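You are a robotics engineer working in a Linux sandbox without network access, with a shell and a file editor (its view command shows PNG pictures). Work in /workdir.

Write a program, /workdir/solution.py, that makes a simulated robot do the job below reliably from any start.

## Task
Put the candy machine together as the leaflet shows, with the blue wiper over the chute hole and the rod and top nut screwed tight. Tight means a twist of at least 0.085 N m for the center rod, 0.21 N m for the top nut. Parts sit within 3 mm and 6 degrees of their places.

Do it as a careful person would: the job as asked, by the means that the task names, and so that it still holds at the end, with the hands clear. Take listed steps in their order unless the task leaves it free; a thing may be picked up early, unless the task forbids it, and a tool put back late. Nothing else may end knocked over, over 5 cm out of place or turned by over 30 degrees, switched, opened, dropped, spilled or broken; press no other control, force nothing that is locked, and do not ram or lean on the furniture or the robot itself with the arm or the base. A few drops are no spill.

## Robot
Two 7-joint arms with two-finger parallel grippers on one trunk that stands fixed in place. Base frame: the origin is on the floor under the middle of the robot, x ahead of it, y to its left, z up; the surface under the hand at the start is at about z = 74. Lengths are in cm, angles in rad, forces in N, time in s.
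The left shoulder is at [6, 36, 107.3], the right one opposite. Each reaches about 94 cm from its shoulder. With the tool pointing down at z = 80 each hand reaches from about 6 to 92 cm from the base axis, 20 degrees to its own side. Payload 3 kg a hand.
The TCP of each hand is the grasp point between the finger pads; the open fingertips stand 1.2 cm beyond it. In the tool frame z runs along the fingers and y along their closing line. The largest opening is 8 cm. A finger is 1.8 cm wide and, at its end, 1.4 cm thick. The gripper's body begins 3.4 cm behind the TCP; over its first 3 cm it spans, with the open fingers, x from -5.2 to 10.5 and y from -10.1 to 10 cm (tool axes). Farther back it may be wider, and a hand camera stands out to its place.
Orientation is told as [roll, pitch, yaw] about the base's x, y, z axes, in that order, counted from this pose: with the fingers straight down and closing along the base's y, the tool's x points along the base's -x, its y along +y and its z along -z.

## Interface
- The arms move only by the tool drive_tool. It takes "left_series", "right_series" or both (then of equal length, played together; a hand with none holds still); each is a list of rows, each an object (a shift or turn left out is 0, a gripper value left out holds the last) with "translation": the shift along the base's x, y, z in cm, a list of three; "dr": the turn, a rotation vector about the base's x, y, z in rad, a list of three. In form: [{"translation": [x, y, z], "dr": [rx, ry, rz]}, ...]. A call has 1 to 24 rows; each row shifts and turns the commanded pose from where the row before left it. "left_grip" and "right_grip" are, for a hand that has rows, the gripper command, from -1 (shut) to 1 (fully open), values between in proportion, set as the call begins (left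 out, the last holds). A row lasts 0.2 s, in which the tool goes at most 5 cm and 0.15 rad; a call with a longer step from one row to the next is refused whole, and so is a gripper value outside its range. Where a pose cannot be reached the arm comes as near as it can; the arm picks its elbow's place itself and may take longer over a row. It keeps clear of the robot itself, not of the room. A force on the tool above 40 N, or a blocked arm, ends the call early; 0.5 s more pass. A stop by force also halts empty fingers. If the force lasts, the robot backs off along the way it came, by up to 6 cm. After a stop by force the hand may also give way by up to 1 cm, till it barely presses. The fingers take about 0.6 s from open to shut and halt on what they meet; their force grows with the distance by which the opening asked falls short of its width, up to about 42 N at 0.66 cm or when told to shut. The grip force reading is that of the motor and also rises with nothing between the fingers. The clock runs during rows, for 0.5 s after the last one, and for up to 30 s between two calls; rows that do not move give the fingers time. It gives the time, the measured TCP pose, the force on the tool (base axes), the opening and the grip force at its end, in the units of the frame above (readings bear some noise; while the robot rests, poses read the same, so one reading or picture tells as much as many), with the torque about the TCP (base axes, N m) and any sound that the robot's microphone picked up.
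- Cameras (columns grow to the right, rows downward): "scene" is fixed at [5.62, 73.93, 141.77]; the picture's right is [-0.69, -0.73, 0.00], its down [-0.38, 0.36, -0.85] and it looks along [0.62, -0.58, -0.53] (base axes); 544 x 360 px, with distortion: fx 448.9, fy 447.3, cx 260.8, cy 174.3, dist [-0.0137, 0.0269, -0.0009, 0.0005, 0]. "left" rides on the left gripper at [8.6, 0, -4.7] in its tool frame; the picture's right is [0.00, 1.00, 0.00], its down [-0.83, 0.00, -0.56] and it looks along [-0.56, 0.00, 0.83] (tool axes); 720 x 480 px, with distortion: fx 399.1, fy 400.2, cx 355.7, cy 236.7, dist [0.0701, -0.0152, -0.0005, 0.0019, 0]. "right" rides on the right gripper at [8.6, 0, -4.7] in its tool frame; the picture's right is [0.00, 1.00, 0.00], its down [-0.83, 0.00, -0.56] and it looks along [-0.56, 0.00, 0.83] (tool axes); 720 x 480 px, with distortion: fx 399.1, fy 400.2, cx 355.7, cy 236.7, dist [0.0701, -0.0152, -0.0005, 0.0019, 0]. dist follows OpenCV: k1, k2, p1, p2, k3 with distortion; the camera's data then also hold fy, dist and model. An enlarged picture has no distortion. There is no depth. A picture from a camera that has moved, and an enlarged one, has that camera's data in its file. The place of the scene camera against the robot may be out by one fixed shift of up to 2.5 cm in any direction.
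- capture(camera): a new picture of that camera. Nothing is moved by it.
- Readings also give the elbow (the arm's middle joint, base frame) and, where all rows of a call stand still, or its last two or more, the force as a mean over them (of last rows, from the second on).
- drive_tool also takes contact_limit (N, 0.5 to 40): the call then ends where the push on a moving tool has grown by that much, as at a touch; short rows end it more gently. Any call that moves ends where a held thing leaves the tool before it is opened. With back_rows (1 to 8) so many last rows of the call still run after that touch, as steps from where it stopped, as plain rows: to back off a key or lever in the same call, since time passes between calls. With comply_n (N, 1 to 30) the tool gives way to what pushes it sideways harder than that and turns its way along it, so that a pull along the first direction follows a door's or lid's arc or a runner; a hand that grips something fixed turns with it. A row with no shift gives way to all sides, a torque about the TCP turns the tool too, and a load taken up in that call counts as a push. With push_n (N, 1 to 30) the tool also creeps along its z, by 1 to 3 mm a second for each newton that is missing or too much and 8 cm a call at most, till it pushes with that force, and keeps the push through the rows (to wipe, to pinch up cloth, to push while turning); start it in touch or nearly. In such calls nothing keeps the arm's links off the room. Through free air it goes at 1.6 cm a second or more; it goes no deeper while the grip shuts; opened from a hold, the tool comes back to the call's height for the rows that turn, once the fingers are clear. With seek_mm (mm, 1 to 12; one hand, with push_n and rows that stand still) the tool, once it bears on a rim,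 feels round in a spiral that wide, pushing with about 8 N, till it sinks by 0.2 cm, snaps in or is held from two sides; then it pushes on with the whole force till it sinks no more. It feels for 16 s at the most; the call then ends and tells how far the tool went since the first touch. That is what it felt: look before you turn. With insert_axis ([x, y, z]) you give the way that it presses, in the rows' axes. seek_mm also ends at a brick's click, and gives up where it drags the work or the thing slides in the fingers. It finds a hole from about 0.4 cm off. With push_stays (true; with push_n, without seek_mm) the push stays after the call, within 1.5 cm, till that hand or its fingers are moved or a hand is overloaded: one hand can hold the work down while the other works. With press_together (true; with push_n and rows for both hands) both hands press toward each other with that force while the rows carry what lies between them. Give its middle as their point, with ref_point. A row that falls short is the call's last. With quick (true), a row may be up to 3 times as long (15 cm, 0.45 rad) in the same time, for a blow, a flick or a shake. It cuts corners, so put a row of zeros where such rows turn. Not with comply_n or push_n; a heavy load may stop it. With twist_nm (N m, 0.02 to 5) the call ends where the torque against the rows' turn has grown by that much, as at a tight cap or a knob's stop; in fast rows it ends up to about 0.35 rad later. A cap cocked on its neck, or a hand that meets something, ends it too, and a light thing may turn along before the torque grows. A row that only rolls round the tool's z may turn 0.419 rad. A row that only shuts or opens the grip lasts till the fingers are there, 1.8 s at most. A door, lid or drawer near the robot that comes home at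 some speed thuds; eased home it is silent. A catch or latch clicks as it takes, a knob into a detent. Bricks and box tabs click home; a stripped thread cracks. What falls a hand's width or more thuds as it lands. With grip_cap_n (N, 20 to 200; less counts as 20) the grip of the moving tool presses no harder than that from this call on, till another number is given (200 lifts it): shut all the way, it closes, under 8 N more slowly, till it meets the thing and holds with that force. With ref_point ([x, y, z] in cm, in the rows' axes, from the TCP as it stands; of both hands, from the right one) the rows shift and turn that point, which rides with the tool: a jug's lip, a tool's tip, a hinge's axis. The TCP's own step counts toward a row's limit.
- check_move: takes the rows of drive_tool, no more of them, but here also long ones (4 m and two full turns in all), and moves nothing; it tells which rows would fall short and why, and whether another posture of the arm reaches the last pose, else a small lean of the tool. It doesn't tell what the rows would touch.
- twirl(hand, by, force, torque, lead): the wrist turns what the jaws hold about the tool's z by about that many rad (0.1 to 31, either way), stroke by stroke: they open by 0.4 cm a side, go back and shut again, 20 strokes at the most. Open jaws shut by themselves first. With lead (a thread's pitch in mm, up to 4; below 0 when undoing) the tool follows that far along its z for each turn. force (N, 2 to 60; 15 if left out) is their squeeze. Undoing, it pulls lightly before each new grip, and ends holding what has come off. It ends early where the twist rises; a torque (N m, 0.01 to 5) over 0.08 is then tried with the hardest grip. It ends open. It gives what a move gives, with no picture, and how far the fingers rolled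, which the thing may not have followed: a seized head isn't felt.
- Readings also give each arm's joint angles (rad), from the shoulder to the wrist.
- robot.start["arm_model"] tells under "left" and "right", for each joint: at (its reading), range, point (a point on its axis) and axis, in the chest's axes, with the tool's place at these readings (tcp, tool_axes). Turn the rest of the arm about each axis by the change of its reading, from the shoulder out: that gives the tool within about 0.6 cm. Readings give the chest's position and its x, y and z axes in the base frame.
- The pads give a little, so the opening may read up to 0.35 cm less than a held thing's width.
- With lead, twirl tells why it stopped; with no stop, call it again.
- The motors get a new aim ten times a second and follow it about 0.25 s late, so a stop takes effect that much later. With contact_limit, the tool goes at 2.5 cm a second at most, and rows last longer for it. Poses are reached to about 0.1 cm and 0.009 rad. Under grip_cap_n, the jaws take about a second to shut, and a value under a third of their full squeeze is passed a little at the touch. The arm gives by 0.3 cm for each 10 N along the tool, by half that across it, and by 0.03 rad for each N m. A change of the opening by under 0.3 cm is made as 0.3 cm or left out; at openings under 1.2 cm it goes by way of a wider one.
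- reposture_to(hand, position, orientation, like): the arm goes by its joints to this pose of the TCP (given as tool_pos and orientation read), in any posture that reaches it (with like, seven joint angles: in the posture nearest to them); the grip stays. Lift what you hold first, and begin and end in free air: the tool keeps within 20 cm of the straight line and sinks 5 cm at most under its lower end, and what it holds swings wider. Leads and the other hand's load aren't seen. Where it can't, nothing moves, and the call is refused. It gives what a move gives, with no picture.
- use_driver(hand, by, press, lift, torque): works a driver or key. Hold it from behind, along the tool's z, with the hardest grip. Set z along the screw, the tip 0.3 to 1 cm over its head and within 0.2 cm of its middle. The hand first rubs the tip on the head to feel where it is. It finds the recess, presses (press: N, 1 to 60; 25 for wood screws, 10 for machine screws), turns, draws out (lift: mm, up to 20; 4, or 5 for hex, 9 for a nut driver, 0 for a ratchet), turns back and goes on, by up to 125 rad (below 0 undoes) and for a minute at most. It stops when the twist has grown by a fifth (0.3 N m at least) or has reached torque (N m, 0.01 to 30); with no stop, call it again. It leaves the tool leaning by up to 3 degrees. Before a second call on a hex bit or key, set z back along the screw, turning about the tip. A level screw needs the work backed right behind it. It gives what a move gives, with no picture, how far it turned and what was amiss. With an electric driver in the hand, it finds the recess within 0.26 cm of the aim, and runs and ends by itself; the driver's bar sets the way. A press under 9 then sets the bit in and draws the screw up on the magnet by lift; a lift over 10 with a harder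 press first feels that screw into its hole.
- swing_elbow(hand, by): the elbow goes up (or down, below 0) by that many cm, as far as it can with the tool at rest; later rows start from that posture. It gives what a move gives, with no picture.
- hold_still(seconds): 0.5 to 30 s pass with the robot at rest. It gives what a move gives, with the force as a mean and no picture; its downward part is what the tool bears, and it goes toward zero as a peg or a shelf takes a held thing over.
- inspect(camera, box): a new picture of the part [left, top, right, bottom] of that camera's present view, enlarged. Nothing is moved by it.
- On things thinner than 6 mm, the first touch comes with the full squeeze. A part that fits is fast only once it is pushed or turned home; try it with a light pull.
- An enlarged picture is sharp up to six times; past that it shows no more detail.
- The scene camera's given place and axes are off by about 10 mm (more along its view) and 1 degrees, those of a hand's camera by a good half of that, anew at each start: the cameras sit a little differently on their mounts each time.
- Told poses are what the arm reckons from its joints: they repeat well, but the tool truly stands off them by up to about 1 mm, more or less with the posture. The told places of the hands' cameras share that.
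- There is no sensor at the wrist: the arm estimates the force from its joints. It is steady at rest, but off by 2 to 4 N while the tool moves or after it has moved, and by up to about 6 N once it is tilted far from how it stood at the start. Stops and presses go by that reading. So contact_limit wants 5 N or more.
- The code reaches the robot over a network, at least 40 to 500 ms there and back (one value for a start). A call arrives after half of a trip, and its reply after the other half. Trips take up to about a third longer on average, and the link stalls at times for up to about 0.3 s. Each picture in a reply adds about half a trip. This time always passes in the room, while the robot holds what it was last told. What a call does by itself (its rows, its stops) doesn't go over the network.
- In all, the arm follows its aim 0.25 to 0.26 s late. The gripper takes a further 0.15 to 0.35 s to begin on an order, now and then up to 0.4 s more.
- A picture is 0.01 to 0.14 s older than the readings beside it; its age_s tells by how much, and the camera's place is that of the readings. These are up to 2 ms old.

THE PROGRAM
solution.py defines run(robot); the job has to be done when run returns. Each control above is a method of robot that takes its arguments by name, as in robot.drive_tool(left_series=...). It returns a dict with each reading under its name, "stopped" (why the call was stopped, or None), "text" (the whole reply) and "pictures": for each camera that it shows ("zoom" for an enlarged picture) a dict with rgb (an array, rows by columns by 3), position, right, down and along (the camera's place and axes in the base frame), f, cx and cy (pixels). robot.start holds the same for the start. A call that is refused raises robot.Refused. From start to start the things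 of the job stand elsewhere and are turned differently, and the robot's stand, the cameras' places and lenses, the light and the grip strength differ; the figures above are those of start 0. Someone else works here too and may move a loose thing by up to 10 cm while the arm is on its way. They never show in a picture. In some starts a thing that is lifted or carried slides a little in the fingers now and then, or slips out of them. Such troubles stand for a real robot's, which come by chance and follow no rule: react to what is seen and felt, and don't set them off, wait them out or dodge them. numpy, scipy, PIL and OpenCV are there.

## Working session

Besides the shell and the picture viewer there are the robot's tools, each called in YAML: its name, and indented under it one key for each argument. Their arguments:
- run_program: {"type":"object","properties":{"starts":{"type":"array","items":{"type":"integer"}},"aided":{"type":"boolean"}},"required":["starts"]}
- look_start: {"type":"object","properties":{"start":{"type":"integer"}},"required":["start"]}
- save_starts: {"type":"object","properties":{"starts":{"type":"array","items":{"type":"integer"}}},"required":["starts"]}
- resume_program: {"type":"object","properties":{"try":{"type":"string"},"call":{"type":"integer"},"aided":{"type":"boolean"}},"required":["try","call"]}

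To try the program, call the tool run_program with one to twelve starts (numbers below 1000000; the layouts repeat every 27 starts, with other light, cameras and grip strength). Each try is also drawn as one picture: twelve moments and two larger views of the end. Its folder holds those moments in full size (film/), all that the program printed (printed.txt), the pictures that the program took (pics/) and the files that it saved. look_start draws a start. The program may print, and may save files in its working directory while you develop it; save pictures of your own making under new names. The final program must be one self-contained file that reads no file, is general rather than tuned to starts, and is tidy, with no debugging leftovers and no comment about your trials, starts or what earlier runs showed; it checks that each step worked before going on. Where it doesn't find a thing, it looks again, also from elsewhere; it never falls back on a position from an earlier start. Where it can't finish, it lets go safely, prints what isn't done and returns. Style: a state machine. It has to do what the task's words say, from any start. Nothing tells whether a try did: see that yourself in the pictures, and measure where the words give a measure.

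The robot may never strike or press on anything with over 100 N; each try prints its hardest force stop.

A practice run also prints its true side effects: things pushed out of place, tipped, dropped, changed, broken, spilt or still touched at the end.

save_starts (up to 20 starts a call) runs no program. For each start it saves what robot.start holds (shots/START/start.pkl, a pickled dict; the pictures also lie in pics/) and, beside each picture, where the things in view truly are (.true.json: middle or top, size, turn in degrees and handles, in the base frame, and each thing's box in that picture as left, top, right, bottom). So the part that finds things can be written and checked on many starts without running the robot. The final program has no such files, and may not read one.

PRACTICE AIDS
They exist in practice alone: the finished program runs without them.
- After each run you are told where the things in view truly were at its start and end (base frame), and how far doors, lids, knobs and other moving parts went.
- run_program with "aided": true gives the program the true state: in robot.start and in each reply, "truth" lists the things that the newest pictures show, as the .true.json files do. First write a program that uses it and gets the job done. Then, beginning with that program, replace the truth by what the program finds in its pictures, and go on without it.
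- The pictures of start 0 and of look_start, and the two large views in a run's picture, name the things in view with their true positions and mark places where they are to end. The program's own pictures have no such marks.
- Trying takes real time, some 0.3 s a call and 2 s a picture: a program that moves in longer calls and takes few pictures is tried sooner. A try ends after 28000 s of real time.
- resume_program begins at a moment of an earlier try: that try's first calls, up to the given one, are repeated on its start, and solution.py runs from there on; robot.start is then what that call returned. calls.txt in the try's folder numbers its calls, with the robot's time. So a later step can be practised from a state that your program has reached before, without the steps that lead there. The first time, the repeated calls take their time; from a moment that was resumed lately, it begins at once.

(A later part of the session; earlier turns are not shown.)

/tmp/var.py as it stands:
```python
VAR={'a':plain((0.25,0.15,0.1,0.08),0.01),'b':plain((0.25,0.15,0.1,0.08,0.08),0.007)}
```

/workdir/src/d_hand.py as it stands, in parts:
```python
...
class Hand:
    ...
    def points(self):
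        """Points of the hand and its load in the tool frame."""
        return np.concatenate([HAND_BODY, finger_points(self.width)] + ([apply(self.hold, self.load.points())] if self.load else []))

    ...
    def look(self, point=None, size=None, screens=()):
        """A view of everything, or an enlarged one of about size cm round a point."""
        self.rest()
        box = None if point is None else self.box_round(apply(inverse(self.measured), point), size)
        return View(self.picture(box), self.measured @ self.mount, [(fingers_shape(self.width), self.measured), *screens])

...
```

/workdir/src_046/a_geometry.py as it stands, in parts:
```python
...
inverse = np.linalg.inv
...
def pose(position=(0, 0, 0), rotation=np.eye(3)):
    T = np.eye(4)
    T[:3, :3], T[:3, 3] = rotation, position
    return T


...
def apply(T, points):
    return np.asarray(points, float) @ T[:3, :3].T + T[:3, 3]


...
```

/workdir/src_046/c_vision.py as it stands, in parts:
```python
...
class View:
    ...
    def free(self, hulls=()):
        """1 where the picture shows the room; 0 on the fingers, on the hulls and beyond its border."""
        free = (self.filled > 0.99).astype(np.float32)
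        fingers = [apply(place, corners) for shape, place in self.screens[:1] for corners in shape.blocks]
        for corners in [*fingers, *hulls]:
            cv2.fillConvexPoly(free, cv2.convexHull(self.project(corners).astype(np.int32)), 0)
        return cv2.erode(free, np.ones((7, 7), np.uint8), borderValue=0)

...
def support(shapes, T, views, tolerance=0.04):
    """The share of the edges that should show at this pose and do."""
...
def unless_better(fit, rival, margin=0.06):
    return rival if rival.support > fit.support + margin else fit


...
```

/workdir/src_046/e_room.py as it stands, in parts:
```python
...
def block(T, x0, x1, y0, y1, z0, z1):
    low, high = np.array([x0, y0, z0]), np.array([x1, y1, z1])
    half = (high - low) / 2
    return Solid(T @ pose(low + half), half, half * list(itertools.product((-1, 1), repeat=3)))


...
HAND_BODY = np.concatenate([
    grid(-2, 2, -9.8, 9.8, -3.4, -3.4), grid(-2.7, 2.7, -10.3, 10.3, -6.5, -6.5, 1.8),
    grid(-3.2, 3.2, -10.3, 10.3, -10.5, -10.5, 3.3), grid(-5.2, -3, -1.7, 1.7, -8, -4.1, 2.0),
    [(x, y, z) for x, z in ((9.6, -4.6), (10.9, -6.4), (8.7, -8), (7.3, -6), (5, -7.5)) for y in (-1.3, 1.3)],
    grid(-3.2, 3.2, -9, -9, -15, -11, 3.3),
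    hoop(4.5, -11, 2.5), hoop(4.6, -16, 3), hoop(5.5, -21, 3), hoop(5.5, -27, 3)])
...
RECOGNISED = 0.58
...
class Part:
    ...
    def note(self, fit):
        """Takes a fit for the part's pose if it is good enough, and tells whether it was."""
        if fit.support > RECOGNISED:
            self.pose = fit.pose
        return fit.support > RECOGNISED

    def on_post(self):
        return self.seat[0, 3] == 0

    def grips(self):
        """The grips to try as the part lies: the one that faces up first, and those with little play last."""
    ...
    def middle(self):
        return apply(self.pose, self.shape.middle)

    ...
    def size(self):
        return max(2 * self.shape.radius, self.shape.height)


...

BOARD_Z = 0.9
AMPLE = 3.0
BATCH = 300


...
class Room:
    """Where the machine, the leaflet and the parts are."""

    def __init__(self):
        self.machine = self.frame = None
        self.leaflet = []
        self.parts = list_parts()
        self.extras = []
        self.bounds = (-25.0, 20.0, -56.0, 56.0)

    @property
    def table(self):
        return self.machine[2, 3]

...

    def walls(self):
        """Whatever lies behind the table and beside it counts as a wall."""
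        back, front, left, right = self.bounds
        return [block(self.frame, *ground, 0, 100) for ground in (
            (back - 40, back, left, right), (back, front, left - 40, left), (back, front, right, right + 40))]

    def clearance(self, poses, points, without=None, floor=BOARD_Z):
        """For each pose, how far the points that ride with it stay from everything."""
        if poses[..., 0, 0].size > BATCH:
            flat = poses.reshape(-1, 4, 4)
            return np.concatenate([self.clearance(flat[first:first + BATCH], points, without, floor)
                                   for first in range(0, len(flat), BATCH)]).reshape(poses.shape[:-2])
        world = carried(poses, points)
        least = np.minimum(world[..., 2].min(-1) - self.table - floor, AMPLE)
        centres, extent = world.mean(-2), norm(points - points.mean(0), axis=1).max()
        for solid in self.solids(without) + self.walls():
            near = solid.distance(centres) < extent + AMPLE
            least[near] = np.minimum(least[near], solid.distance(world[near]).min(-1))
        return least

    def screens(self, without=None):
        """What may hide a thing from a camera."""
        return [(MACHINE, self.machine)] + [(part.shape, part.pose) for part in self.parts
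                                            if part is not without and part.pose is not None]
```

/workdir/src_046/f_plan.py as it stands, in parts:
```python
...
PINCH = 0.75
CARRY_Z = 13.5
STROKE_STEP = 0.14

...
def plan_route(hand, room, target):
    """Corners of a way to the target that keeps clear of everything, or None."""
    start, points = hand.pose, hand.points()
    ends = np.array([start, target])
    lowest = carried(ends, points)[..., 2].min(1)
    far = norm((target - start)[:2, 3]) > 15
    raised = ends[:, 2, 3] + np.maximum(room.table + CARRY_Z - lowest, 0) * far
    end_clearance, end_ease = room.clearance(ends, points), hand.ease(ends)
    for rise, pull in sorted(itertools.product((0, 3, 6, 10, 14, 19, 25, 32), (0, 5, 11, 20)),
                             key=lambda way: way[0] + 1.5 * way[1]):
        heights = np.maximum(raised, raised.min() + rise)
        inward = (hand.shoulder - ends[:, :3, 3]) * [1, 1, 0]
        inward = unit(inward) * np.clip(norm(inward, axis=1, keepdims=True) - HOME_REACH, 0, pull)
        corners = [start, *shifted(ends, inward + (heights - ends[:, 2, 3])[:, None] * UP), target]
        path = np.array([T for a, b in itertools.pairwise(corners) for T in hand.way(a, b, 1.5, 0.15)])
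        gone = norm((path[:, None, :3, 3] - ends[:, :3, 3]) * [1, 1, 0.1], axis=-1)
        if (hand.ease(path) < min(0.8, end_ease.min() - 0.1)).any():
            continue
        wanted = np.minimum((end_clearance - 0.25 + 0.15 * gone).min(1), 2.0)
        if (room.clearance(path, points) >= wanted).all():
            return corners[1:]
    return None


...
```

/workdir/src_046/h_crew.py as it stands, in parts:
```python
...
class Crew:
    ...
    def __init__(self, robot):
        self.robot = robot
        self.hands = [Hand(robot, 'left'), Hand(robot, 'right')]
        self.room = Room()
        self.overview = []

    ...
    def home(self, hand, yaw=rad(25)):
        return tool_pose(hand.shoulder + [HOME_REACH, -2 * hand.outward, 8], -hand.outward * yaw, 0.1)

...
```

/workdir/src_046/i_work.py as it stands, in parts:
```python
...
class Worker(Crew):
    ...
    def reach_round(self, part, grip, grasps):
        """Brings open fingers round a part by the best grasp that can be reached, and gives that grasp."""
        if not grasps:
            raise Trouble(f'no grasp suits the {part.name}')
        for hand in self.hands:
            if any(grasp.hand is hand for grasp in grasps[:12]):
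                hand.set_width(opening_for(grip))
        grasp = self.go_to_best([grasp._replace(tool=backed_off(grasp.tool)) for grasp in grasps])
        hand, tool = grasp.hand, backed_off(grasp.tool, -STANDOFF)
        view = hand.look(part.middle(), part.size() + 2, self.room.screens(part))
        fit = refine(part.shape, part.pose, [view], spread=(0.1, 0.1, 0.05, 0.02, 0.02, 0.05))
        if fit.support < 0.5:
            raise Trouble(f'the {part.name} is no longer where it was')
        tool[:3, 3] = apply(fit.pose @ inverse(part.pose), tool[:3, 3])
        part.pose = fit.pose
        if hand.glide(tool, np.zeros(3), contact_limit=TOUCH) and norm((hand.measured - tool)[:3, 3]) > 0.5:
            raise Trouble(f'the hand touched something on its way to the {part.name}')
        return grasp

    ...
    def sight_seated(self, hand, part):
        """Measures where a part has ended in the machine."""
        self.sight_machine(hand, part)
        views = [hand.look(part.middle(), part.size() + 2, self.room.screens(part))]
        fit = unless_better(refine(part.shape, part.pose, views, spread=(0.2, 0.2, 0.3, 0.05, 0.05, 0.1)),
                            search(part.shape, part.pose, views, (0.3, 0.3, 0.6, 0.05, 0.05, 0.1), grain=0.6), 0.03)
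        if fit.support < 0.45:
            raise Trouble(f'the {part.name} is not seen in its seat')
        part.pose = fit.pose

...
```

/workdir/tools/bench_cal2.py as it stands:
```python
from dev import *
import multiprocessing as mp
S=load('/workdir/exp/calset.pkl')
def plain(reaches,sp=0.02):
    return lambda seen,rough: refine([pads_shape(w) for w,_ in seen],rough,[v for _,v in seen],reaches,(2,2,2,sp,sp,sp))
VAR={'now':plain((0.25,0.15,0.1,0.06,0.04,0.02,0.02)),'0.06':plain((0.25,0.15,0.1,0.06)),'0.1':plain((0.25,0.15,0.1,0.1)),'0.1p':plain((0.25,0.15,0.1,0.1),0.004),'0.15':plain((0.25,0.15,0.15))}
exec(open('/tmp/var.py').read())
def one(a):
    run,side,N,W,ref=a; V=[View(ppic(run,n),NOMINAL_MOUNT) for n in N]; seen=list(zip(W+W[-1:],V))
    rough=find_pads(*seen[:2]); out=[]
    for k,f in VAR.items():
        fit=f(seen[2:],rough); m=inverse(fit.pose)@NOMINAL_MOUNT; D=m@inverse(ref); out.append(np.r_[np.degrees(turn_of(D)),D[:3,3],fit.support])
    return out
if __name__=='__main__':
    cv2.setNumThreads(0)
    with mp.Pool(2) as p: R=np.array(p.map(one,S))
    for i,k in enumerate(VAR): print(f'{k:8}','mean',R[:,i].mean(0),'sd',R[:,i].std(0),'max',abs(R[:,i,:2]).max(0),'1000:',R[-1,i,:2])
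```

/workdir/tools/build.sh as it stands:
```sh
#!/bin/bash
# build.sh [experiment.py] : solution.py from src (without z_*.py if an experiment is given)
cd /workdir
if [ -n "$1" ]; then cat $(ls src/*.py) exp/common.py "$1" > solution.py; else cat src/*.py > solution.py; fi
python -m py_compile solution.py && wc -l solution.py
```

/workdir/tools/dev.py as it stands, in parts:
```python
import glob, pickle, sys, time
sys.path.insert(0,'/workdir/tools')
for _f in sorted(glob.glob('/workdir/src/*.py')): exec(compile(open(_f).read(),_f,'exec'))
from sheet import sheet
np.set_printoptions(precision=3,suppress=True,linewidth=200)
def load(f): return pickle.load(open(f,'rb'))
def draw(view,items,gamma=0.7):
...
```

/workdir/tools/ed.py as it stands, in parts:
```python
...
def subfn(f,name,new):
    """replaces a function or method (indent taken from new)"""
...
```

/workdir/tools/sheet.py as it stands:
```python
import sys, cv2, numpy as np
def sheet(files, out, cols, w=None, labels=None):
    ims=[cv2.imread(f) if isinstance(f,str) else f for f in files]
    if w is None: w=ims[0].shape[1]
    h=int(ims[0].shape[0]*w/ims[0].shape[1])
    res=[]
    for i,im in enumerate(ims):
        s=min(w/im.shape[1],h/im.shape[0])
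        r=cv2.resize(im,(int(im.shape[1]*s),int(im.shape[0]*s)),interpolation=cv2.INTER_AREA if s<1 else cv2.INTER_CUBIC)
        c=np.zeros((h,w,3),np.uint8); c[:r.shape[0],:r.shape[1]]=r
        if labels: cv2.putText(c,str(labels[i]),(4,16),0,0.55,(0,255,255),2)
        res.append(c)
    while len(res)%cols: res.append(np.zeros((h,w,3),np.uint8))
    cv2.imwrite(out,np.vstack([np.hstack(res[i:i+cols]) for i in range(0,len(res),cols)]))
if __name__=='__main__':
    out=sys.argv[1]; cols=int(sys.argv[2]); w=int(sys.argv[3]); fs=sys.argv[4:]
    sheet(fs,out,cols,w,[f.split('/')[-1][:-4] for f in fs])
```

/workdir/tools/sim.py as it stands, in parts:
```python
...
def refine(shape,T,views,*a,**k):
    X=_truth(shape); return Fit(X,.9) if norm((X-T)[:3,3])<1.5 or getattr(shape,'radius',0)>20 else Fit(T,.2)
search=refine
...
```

View /tmp/o.png

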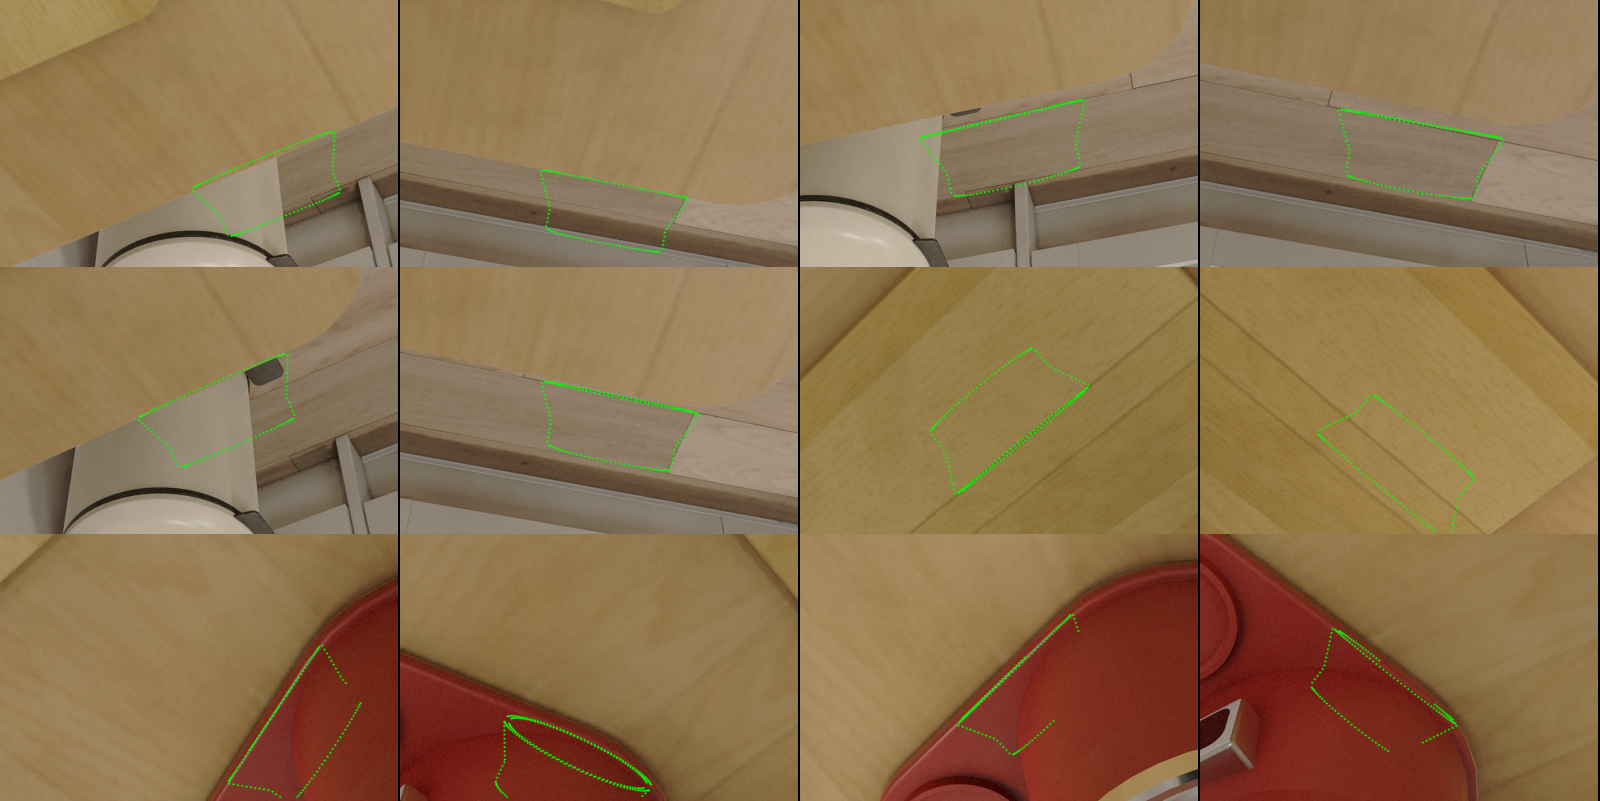

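```bash
cd /workdir && grep -h -E "^  (recognise|<lambda>)" runs/0[2-4]*/log.txt | python -c "
import sys,re
for l in sys.stdin:
    m=re.search(r'(\w+) v\[.*s=(\S+) .* lean ([\d.]+)',l)
    if 30<float(m[3])<150 and float(m[2])>0.55: print(m[1],m[2],m[3],end=' | ')
"; python - <<'E'
import sys; sys.path.insert(0,'/workdir/tools'); from ed import *
sub('e_room','''    """Where the machine, the leaflet and the parts are."""

    def __init__(self):
        self.machine = self.frame = None
''','''    """Where the machine, the leaflet and the parts are. free holds points that are known to lie in free air."""

    def __init__(self, free):
        self.free = free
        self.machine = self.frame = None
''')
subfn('e_room','walls','''
    def walls(self):
        """Whatever lies behind the table and beside it counts as a wall, with things hanging on it.

        A side wall runs on past the table's front, till it nears a place that is known to be free.
        """
        back, front, left, right = self.bounds
        x, y, _ = apply(inverse(self.frame), self.free).T
        left_end, right_end = (max(front, x[gap < HANGING + 2].min(initial=130) - 12) for gap in (y - left, right - y))
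        grounds = np.array([(back - 40, back, left, right), (back, left_end, left - 40, left), (back, right_end, right, right + 40)])
        return [block(self.frame, *(ground + [-out, out, -out, out]), z, 100)
                for ground in grounds for out, z in ((0, 0), (HANGING, 25))]

    def headroom(self, without=None):
        """A height that clears all loose parts, wherever they may have been moved."""
        heights = [part.size() if part.pose is None else np.ptp(apply(part.pose, part.points())[:, 2])
                   for part in self.parts if part is not without and not part.placed]
        return min(BOARD_Z + max(heights, default=0) + 2.5, CARRY_Z)
''')
sub('e_room','''BOARD_Z = 0.9
''','''BOARD_Z = 0.9
CARRY_Z = 13.5
HANGING = 3.5
''')
sub('f_plan','CARRY_Z = 13.5\n','')
sub('f_plan','room.table + CARRY_Z - lowest','room.table + room.headroom(hand.load) - lowest')
sub('h_crew','self.room = Room()','self.room = Room(np.concatenate([apply(self.home(hand), HAND_BODY) for hand in self.hands]))')
sub('e_room','''        """Takes a fit for the part's pose if it is good enough, and tells whether it was."""
        if fit.support > RECOGNISED:
            self.pose = fit.pose
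        return fit.support > RECOGNISED
''','''        """Takes a fit for the part's pose if it is good enough, and tells whether it was.

        A rim that is seen edge-on fits any straight line, so a part on its side needs more support.
        """
        good = fit.support > RECOGNISED + 0.13 * (abs(fit.pose[2, 2]) < 0.85)
        if good:
            self.pose = fit.pose
        return good
''')
sub('i_work','''        view = hand.look(part.middle(), part.size() + 2, self.room.screens(part))
        fit = refine(part.shape, part.pose, [view], spread=(0.1, 0.1, 0.05, 0.02, 0.02, 0.05))
''','''        views = [hand.look(part.middle(), part.size() + 2, self.room.screens(part))]
        fit = unless_better(refine(part.shape, part.pose, views, spread=(0.1, 0.1, 0.05, 0.02, 0.02, 0.05)),
                            search(part.shape, part.pose, views, (0.5, 0.5, 0.05, 0.02, 0.02, 0.05), 1500, grain=0.6), 0.1)
''')
E
grep -n "Room()" tools/*.py exp/*.py | cut -c1-80 | head -20; cat tools/bench_lean.py; cat tools/sim.py
```

```text
nut 0.80 133.3 | rod 0.74 79.2 | rod 0.84 90.1 | rod 0.72 89.5 | gear 0.83 121.6 | gear 0.83 122.8 | gear 0.84 122.8 | gear 0.83 122.2 | gear 0.82 122.4 | gear 0.83 122.4 | gear 0.85 123.9 | globe 0.57 111.3 | gear 0.87 124.0 | gear 0.83 124.1 | gear 0.84 124.4 | gear 0.89 124.1 | gear 0.85 124.0 | gear 0.86 43.5 | gear 0.85 41.3 | gear 0.88 41.4 | gear 0.87 42.2 | dish 0.60 126.3 | gear 0.89 67.1 | gear 0.85 121.5 | tools/bench_lean.py:10:        f=c[1]; d=load(f); run=os.path.dirname(f); views=
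tools/bench_lean.py:12:    f=c[1]; d=load(f); run=os.path.dirname(f); views=[vlo
tools/bench_rec.py:10:    room=Room(); room.machine=room.frame=views[0].d['machi
tools/calcheck.py:3:SH={p.name:p.shape for p in Room().parts}
tools/dev.py:63:    T=truth(n); room=Room()
tools/dev.py:77:    d=load(f'{run}/v{n:03d}.pkl'); d['rgb']=cv2.imdecode(d['png'
exp/common_old.py:85:    S=pickle.loads(base64.b64decode(STATE)); c=Worker.__new
from dev import *
import multiprocessing as mp
def count(shape,T,views): return sum(len(v.sight(shape,T).points) for v in views)
def setup(c):
    kind=c[0]
    if kind=='plain':
        _,run,name,ns,side,tilt=c; views=[pview(run,n,s) for n,s in zip(ns,side)]; room=true_room(int(run.split('start')[-1])%27); part=room.part(name)
        t=np.mean([v.at_height((v.size-1)/2,75.6) for v in views],0); return room,part,Sighting(0,t,part.patch),views,tilt
    if kind=='drop':
        f=c[1]; d=load(f); run=os.path.dirname(f); views=[vload(run,k) for k in d['close']]; room=Room(); room.machine=room.frame=views[0].d['machine']; part=room.part(d['name'])
        t=np.array(d['truth']['centre'])+[0.3,-0.3,0]; return room,part,Sighting(0,t,part.lying or part.patch),views,d['truth'].get('tilt')
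    f=c[1]; d=load(f); run=os.path.dirname(f); views=[vload(run,k) for k in d['views']]; room=Room(); room.machine=room.frame=views[0].d['machine']; part=room.part(d['name'])
    return room,part,Sighting(0,d['guess'][1],part.patch),views,round(np.degrees(lean_of(d['fit'])))
def cases():
    C=[('plain','033_start300','lid',ns,('right',)*2,180) for ns in ((587,591),(737,741),(786,792))]+[('plain','033_start300','lid',(98,103),('left',)*2,0)]
    C+=[('plain','033_start309','wiper',ns,('right',)*2,160) for ns in ((308,312),(340,344))]
    C+=[('drop',f) for f in sorted(glob.glob('/workdir/runs/024_*/drop*.pkl')) if load(f)['name'] not in('rod',)]
    for f in sorted(glob.glob('/workdir/runs/03[12]_*/f*_recognise.pkl')):
        d=load(f)
        if isinstance(d['guess'],tuple) and d['support']>0.58 and d['name']!='rod' and (lean_of(d['fit'])>0.5 or '031_start50' in f): C.append(('log',f))
    return C
def one(c):
    room,part,S,views,tilt=setup(c); out=[]
    for lean in (np.r_[FLAT,TUMBLED] if 40<tilt<150 else FLAT):
        f=recognise_leaning(room,part,S,views,[lean]); out.append((round(np.degrees(lean_of(f.pose))),round(float(f.support),2),count(part.shape,f.pose,views)))
    return c,part.name,tilt,out
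if __name__=='__main__':
    C=cases(); print(len(C))
    with mp.Pool(2) as P: R=P.map(one,C,1)
    pickle.dump(R,open('/tmp/lean.pkl','wb'))
"""offline kinematic sim with faked vision: sim.py layouts [move] [drop] [seed]"""
from dev import *
import types, io, contextlib, os
class Refused(Exception): pass
def fk(m,ch,q):
    T=pose(ch); P=[];A=[]
    for p,a,d in zip(m['P'],m['A'],q-m['at']):
        P.append(apply(T,p)); A.append(T[:3,:3]@a); R=cv2.Rodrigues(a*d)[0]; T=T@pose(p-R@p,R)
    return np.array(P),np.array(A),T@m['T']
class Sim:
    Refused=Refused
    def __init__(s,n,seed,move=0,drop=0):
        s.start=load(f'/workdir/shots/{n}/start.pkl'); s.ch=np.array(s.start['chest position']); s.true=true_room(n); s.rng=np.random.default_rng(seed*100+n)
        s.move,s.drop=move,drop; s.dropped=[]; s.notes=[]; s.t=0; s.emax=-9; s.swings=0; s.state=''; s.held={}; s.turned=Counter(); s.near=99; s.j2=9; s.hh=99
        if n%27 in (2,22): p=s.true.part('nut'); p.pose=p.pose@lift(2.25)@pose(rotation=turn([np.pi,0,0]))
        s.m={};s.q={};s.cmd={};s.w={}
        for k in ('left','right'):
            m=s.m[k]=dict(s.start['arm_model'][k]); m.update(P=np.array(m['point']),A=unit(np.array(m['axis'])),at=np.array(m['at']),T=pose(m['tcp'],Rotation.from_matrix(np.array(m['tool_axes']).T).as_matrix()),R=np.array(m['range']))
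            s.q[k]=np.array(s.start[k+'_joint angles']); s.cmd[k]=s.tool(k); s.w[k]=8.0
        s.start=dict(s.start,**s.reply())
    def tool(s,k): return fk(s.m[k],s.ch,s.q[k])[2]
    def reply(s,stopped=None,mz=0):
        r=dict(stopped=stopped,text='',t=s.t)
        for k in s.q:
            P,A,T=fk(s.m[k],s.ch,s.q[k])
            r.update({k+'_tool_pos':T[:3,3],k+'_orientation':Rotation.from_matrix(T[:3,:3]@DOWN).as_euler('xyz'),k+'_width':s.w[k],k+'_force':[0,0,0],k+'_wrist_torque':[0,0,mz],k+'_joint angles':s.q[k],k+'_elbow':P[3]})
        return r
    def ik(s,k,q,T):
        m=s.m[k]
        for it in range(8):
            P,A,X=fk(m,s.ch,q); e=np.r_[(T-X)[:3,3]/100,turn_of(T@inverse(X))]
            if norm(e)<3e-4: break
            J=np.r_[np.cross(A,X[:3,3]-P).T/100,A.T]; free=np.ones(7)
            for _ in range(2):
                Jf=J*free; d=Jf.T@np.linalg.solve(Jf@Jf.T+1e-4*np.eye(6),e); d*=min(1,0.3/max(abs(d).max(),1e-9))
                bad=(q+d<m['R'][:,0]+.02)|(q+d>m['R'][:,1]-.02)
                if not bad.any(): break
                free[bad]=0
            q=np.clip(q+d,m['R'][:,0]+.02,m['R'][:,1]-.02)
        return q,norm(e[:3])>0.005 or norm(e[3:])>0.04
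    def step(s,T,row): return pose(T[:3,3]+row['translation'],turn(row['dr'])@T[:3,:3])
    def check_move(s,**a):
        k='left' if 'left_series' in a else 'right'; q,T=s.q[k],s.cmd[k]
        for row in a[k+'_series']:
            n=int(max(norm(row['translation'])/4,norm(row['dr'])/.13))+1
            for i in range(n):
                T=s.step(T,{x:np.array(row[x])/n for x in row}); q,short=s.ik(k,q,T)
            if short: s.note('check short'); return dict(text='fall short')
        return dict(text='ok')
    def note(s,x):
        x=f'[{s.state}] {x}'
        if x not in s.notes: s.notes.append(x)
    def hold_still(s,seconds): s.t+=seconds; return s.reply()
    def swing_elbow(s,hand,by):
        k=hand; s.swings+=1; q=s.q[k]; T=s.tool(k); s.t+=1.5
        for _ in range(60):
            P,A,X=fk(s.m[k],s.ch,q); n=np.linalg.svd(np.r_[np.cross(A,X[:3,3]-P).T/100,A.T])[2][-1]
            v=(np.cross(A[:3],P[3]-P[:3])*n[:3,None]).sum(0)
            if abs(v[2])<0.15*norm(v): break
            q=s.ik(k,q+0.03*n*np.sign(v[2]),T)[0]
        s.q[k]=q; s.cmd[k]=s.tool(k); return s.reply()
    def reposture_to(s,hand,like,position,orientation):
        k=hand; s.q[k]=s.ik(k,np.array(like),s.tool(k))[0]; s.cmd[k]=s.tool(k); s.note('reposture'); return s.reply()
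    def ground(s,p,T):
        if p.on_post() and s.true.over_well(T) or not p.on_post() and norm((T-s.true.machine@p.seat)[:2,3])<1:
            return T[2,3]-74-p.seat[2,3]-(max(p.thread.length-s.turned[p.name]*.1/6.283,0) if p.thread else 0)
        return apply(T,p.points())[:,2].min()-74.45
    def drive_tool(s,**a):
        k='left' if 'left_series' in a else 'right'; stopped=None; mz=0; s.t+=0.8
        if k+'_grip' in a:
            w=(a[k+'_grip']+1)*4
            if w>s.w[k]: s.held.pop(k,None); s.w[k]=w
            elif k not in s.held:
                s.w[k]=w; T=s.tool(k)
                for p in s.true.parts:
                    L=apply(inverse(p.pose),T[:3,3])
                    if w==0 and s.job.part and np.hypot(*L[:2])<1.7 and -1.5<L[2]<p.shape.height+1.3 and (not p.placed or p.name==s.job.part.name):
                        s.held[k]=(p,inverse(T)@p.pose); s.w[k]=(p.grip if p.name=='rod' else p.under if p.under and abs(apply(inverse(p.pose),apply(T,.75*UP))[2]-p.under.z-.75)<abs(apply(inverse(p.pose),apply(T,.75*UP))[2]-p.grip.z+.75) else p.grip).width-0.1
        for row in a[k+'_series']:
            if norm(row['translation'])>5 or norm(row['dr'])>0.15: raise Refused('long row')
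            T=s.cmd[k]=s.step(s.cmd[k],row); s.q[k],short=s.ik(k,s.q[k],T); s.t+=0.2
            if short: s.cmd[k]=s.tool(k); s.note('short'); break
            P=fk(s.m[k],s.ch,s.q[k])[0]; e=(P[3]-P[0])[1]*(1 if k=='left' else -1); s.j2=min(s.j2,s.q[k][1])
            ey=apply(inverse(s.true.machine),P[3])[1]
            if k=='right' and e>s.emax: s.emax,s.eat=e,f'{s.state} y={ey:.0f} j={s.q[k].round(1)}'
            if k=='right' and ey>52: s.note(f'ELBOW at wall {apply(inverse(s.true.machine),P[3]).round(-1)}')
            pts=np.r_[HAND_BODY,finger_points(s.w[k])]; p=None
            if k in s.held:
                p,H=s.held[k]
                if p.placed and p.thread and 'SCREW' in s.state:
                    s.turned[p.name]-=row['dr'][2]; mz=0.3*(s.turned[p.name]>37.7)
                    p.pose=shifted(p.pose,-s.ground(p,p.pose)*UP)
                else:
                    p.pose=T@H; g=s.ground(p,p.pose); p.placed=False
                    if g<-0.01 and row['translation'][2]<0 and 'contact_limit' in a:
                        s.cmd[k]=shifted(T,-g*UP); s.q[k]=s.ik(k,s.q[k],s.cmd[k])[0]; p.pose=s.cmd[k]@H; stopped='touch'; p.placed=norm((p.pose-s.true.machine@p.seat)[:2,3])<1; break
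                    if s.drop and 'contact_limit' not in a and g>3 and s.rng.random()<0.035 and p.name in os.environ.get('ONLY',p.name) and p.name not in s.dropped and not s.dropped.append(p.name) and 35<apply(inverse(s.true.machine),T[:3,3])[0]*-1+55:
                        s.drop-=1; s.held.pop(k); s.w[k]=0; s.scatter(p,5,True); stopped='left'; break
            c=s.true.clearance(T[None],pts,p or s.job.part and s.true.part(s.job.part.name),0.0)[0]
            if c<-0.1: s.note(f'HIT {k} {c:.0f}')
            o='left' if k=='right' else 'right'; Po=fk(s.m[o],s.ch,s.q[o]); 
            if 'PASS' in s.state:
                d=distance_to(body_solids(Po[2])+finger_solids(Po[2],s.w[o]),apply(T,pts))
                if d<0.1: s.note(f'HANDS {d:.1f}')
            else:
                line=lambda P,X:np.r_[np.linspace(P[3],P[4],8),np.linspace(P[6],X[:3,3],5),apply(X,[[0,8,-7],[0,-8,-7],[8,0,-6]])]
                d=norm(line(P,T)[:,None]-line(Po[0],Po[2]),axis=-1).min()
                if d<s.hh: s.hh,s.hat=d,f'{s.state} {k} {T[:3,3].round(0)}'
        return s.reply(stopped,mz)
    def scatter(s,p,far,tumble=False):
        old=p.pose
        for i in range(300):
            R=turn(UP*s.rng.uniform(0,6.3))@(old[:3,:3] if not tumble else turn([rad(s.rng.choice(dict(rod=[90,90,83,100],nut=[0,180,131,90,45],gear=[0,120,124,180],lid=[0,180,108],dish=[0,180,20],globe=[0,0,60,90]).get(p.name,[0,20]))),0,0]))
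            T=pose(rotation=R); at=apply(old,p.shape.middle)+s.rng.uniform(0.4,1)*(far+i/30)*heading(s.rng.uniform(0,6.3))
            at=at-apply(T,p.shape.middle); at[2]=74.45-apply(T,p.points())[:,2].min(); T=shifted(T,at)
            L=apply(inverse(s.true.machine),apply(T,p.points()))
            if s.true.clearance(T[None],p.points(),p,-3)[0]>0.3 and L[:,0].max()<21: p.pose=T; s.note(f'{"dropped" if tumble else "moved"} {p.name} to {apply(inverse(s.true.machine),p.middle()).round(0)[:2]} lean {np.degrees(lean_of(T)):.0f}'); return
SIM=[None]
def _truth(shape):
    s=SIM[0]; shape=shape[-1] if isinstance(shape,list) else shape
    if shape is MACHINE or shape is FITTED_ROD: return s.true.machine
    for p,q in zip(s.job.room.parts,s.true.parts):
        if p.shape is shape: return q.pose
    return s.true.machine@pose([-10.5,apply(inverse(s.true.machine),s.true.leaflet[0].corners.mean(0))[1],0])
def refine(shape,T,views,*a,**k):
    X=_truth(shape); return Fit(X,.9) if norm((X-T)[:3,3])<1.5 or getattr(shape,'radius',0)>20 else Fit(T,.2)
search=refine
def sees(v,x):
    c=apply(inverse(v.camera),x); return c[2]>0 and abs(c[0]/c[2])<.85 and -.6<c[1]/c[2]<.45
def machine_guesses(v,z): return [SIM[0].true.machine] if sees(v,apply(SIM[0].true.machine,[0,0,5])) else []
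def table_bounds(*a): return (-31,22,-55,65)
def sightings(room,views,part,patch,*a,**k):
    p=SIM[0].true.part(part.name); x=apply(p.pose,patch.marks[0])
    return [Sighting(1,x,patch)] if any(sees(v,x) for v in views) and abs(x[2]-74-patch.height)<3 else []
def recognise(room,part,sg,views,*a):
    p=SIM[0].true.part(part.name); return Fit(p.pose,.9 if norm((apply(p.pose,sg.patch.marks[0])-sg.point)[:2])<3 else .2)
def recognise_at_seat(room,part,views):
    p=SIM[0].true.part(part.name); return Fit(p.pose,.9 if norm((p.pose-room.machine@p.seat)[:2,3])<1 else .2)
def plain_spots(room,views,r): return [(SIM[0].rng.random(),apply(room.frame,[x,y,0])) for x in range(-3,14,4) for y in range(-45,50,6)]
import dev
for _k in 'refine search machine_guesses table_bounds sightings recognise recognise_at_seat plain_spots'.split(): setattr(dev,_k,globals()[_k])
def _look(h,point=None,size=None,screens=()):
    SIM[0].t+=2; C=h.measured@h.mount; v=types.SimpleNamespace(camera=C,eye=C[:3,3]); v.project=lambda x:x; v.contains=lambda x,m:sees(v,x); return v
Hand.look=_look
def _cal(h): h.mount=NOMINAL_MOUNT.copy(); return 1
Hand.calibrate=_cal
_gtb=Crew.go_to_best
def _go(c,options):
    s=SIM[0]; r=_gtb(c,options)
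    if s.move and sys._getframe(1).f_code.co_name=='reach_round' and 'SCREW' not in s.state and s.rng.random()<0.25:
        s.move-=1; s.scatter(s.true.part(s.job.part.name),10)
    return r
Crew.go_to_best=_go
for _s in State:
    if _s is not State.END:
        def _w(self,fn=getattr(Job,_s.name.lower()),name=_s.name):
            SIM[0].state=f'{name} {self.part.name if self.part else ""}'; SIM[0].seq.append(SIM[0].state); return fn(self)
        setattr(Job,_s.name.lower(),_w)
def one(n,seed=0,move=0,drop=0):
    s=SIM[0]=Sim(n,seed,move,drop); s.seq=[]; s.job=Job(s); out=io.StringIO(); t=time.process_time()
    with contextlib.redirect_stdout(out): s.job.run()
    ok=all(p.done() for p in s.job.room.parts)
    s.notes+=[x for a,x in zip(s.seq[1:],s.seq) if 'RECOVER' in a and not ok or 'RECOVER' in a and not move and not drop]
    lines=[l for l in out.getvalue().split('\n') if l and 'no longer where' not in l and 'slipped' not in l]
    return (f'{n}/{seed} {"ok" if ok else "FAIL"} t={s.t:.0f}+{time.process_time()-t:.0f} e={s.emax:.1f} ({s.eat}) sw={s.swings} j2={s.j2:.2f} hh={s.hh:.0f}{s.hat if s.hh<15 else ""} out={sum("BRING" in x for x in s.seq)}'
        +''.join('\n    '+x for x in (s.notes if not ok or lines else [x for x in s.notes if 'moved' not in x and 'dropped' not in x and 'check short' not in x])[:8]+list(dict.fromkeys(lines))[:5]))
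if __name__=='__main__':
    from multiprocessing import Pool
    ns=list(range(27)) if sys.argv[1]=='all' else [int(x) for x in sys.argv[1].split(',')]
    a=[int(x) for x in sys.argv[2:]]+[0,0,0]
    if os.environ.get('PRE'): exec(os.environ['PRE'],vars(dev))
    def f(n): return one(n,a[2],a[0],a[1])
    with Pool(2) as P:
        for r in P.imap(f,ns): print(r,flush=True)
```

```bash
cd /workdir && diff -r src src_046 | grep -c '^[<>]'; python - <<'E'
import sys; sys.path.insert(0,'/workdir/tools'); from ed import *
sub('e_room','''so a part on its side needs more support.''','''so a flat part on its side needs more support.''')
sub('e_room','''RECOGNISED + 0.13 * (abs(fit.pose[2, 2]) < 0.85)''','''RECOGNISED + 0.14 * (abs(fit.pose[2, 2]) < 0.85 and self.shape.height < 3)''')
E
python - <<'E'
s=open('/workdir/tools/dev.py').read()
s=s.replace("from sheet import sheet\n","from sheet import sheet\nRoom.__init__.__defaults__=(np.array([[59.,45,115],[59,-45,115]]),)\n",1)
open('/workdir/tools/dev.py','w').write(s)
E
time OMP_NUM_THREADS=1 OPENBLAS_NUM_THREADS=1 timeout 560 tools/py tools/sim.py all
```

```text
47
0/0 ok t=1112+61 e=1.5 (SURVEY  y=48 j=[-0.1  0.4  0.1  1.8 -0.1  0.9 -2. ]) sw=4 j2=-0.24 hh=19 out=1
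1/0 ok t=1024+33 e=11.6 (PICK nut y=32 j=[-0.4  0.5 -0.4  2.4 -0.1  0.6 -0.7]) sw=3 j2=-0.82 hh=22 out=0
    [PREPARE ] HIT left -3
    [PREPARE ] HIT left -2
    [PREPARE ] HIT left -4
    [SURVEY ] HIT left -4
    [SURVEY ] reposture
    [PICK gear] reposture
2/0 ok t=1171+56 e=0.9 (SURVEY  y=47 j=[-0.1  0.4  0.2  1.8 -0.2  0.9 -1.9]) sw=3 j2=-0.08 hh=8SET_DOWN nut right [ 56.  -5. 103.] out=1
    [LOCATE nut] reposture
3/0 ok t=1087+41 e=4.3 (SURVEY  y=46 j=[-0.2  0.9  0.1  1.2  0.   1.  -1.2]) sw=5 j2=-0.28 hh=23 out=0
4/0 ok t=1030+40 e=2.6 (PICK wiper y=49 j=[-0.2  0.5  0.2  2.1  0.5  0.5 -1.9]) sw=5 j2=-0.12 hh=21 out=0
    [FINISH dish] reposture
5/0 ok t=1068+34 e=5.0 (SURVEY  y=46 j=[-0.4  0.4  0.3  1.9 -0.2  0.8 -2.4]) sw=17 j2=-0.30 hh=22 out=0
6/0 ok t=1118+35 e=6.2 (SURVEY  y=42 j=[-0.4  0.6  0.4  1.6 -0.2  0.9 -3.1]) sw=11 j2=-0.41 hh=27 out=0
    [PICK nut] reposture
7/0 ok t=1089+36 e=1.2 (SURVEY  y=42 j=[-0.   0.5 -0.   1.4 -0.1  1.2 -1.1]) sw=10 j2=-0.26 hh=25 out=0
8/0 ok t=1041+38 e=4.9 (PICK wiper y=46 j=[-0.3  0.7  0.2  2.   0.   0.6 -1.9]) sw=10 j2=-0.68 hh=22 out=0
9/0 ok t=1058+35 e=5.5 (SURVEY  y=42 j=[-0.4  0.5  0.3  1.6 -0.2  1.  -2.9]) sw=11 j2=-0.52 hh=24 out=0
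10/0 ok t=1044+37 e=2.6 (SURVEY  y=49 j=[-0.2  0.6  0.3  1.4 -0.2  1.2 -2. ]) sw=3 j2=-0.25 hh=21 out=0
    [FINISH dish] reposture
11/0 ok t=1046+37 e=0.1 (SURVEY  y=46 j=[ 0.4 -0.  -0.4  1.9 -0.1  1.4 -0.4]) sw=3 j2=-0.35 hh=21 out=0
    [FINISH dish] reposture
12/0 ok t=1025+39 e=0.0 (SCREW rod y=46 j=[ 0.4 -0.  -0.3  1.9 -0.1  1.4 -0.4]) sw=2 j2=-0.37 hh=18 out=0
    [PICK dish] reposture
13/0 ok t=1054+36 e=-0.0 (FINISH dish y=46 j=[ 0.4 -0.  -0.3  1.9 -0.   1.4 -0.4]) sw=3 j2=-0.35 hh=17 out=0
14/0 ok t=1045+36 e=0.9 (SURVEY  y=47 j=[-0.1  0.7  0.2  1.1 -0.2  1.3 -2. ]) sw=3 j2=-0.15 hh=19 out=0
15/0 ok t=1046+38 e=2.6 (SURVEY  y=44 j=[-0.1  0.7  0.1  1.4 -0.1  1.  -1.8]) sw=2 j2=-0.18 hh=22 out=0
16/0 ok t=1086+34 e=1.7 (SURVEY  y=43 j=[-0.1  0.3  0.   2.  -0.1  0.8 -1.9]) sw=5 j2=-0.33 hh=23 out=0
17/0 ok t=1068+34 e=3.8 (SURVEY  y=45 j=[-0.2  0.6  0.3  1.3 -0.2  1.2 -2.1]) sw=14 j2=-0.39 hh=20 out=0
18/0 ok t=1067+31 e=0.2 (SURVEY  y=46 j=[-0.   0.6  0.1  1.3 -0.1  1.2 -2. ]) sw=12 j2=-0.08 hh=19 out=0
    [FINISH dish] reposture
19/0 ok t=1033+32 e=0.2 (SURVEY  y=46 j=[-0.   0.6  0.   1.2 -0.1  1.2 -1.8]) sw=2 j2=-0.06 hh=21 out=0
    [FINISH dish] reposture
20/0 ok t=1035+36 e=0.9 (SURVEY  y=42 j=[ 0.2 -0.1 -0.3  2.4 -0.1  0.8 -0.5]) sw=2 j2=-0.15 hh=23 out=0
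21/0 ok t=1054+40 e=-0.1 (SCREW nut y=46 j=[ 0.3 -0.  -0.2  1.9 -0.   1.4 -0.4]) sw=6 j2=-0.11 hh=19 out=0
    [FINISH dish] reposture
22/0 ok t=1234+56 e=6.0 (SURVEY  y=42 j=[-0.5  0.4  0.4  1.9 -0.2  0.9 -2.8]) sw=10 j2=-0.18 hh=9SET_DOWN nut right [ 56.  -7. 103.] out=1
    [LOCATE nut] reposture
    [FINISH dish] reposture
23/0 ok t=1040+44 e=2.8 (SURVEY  y=39 j=[-0.1  0.5  0.1  1.4 -0.1  1.2 -1.9]) sw=3 j2=-0.13 hh=19 out=0
    [PICK dish] reposture
24/0 ok t=1046+44 e=0.5 (SURVEY  y=47 j=[-0.1  0.5  0.2  1.5 -0.2  1.2 -1.7]) sw=4 j2=-0.35 hh=20 out=0
25/0 ok t=1099+43 e=3.4 (SURVEY  y=45 j=[-0.3  0.6  0.4  1.6 -0.3  1.  -2.7]) sw=12 j2=-0.24 hh=22 out=0
    [PICK nut] reposture
real	9m20.014s
user	0m0.502s
sys	0m0.144s
```

```bash
cd /workdir && cp -r src src_048 && tools/build.sh exp/full.py
```

```text
2519 solution.py
```

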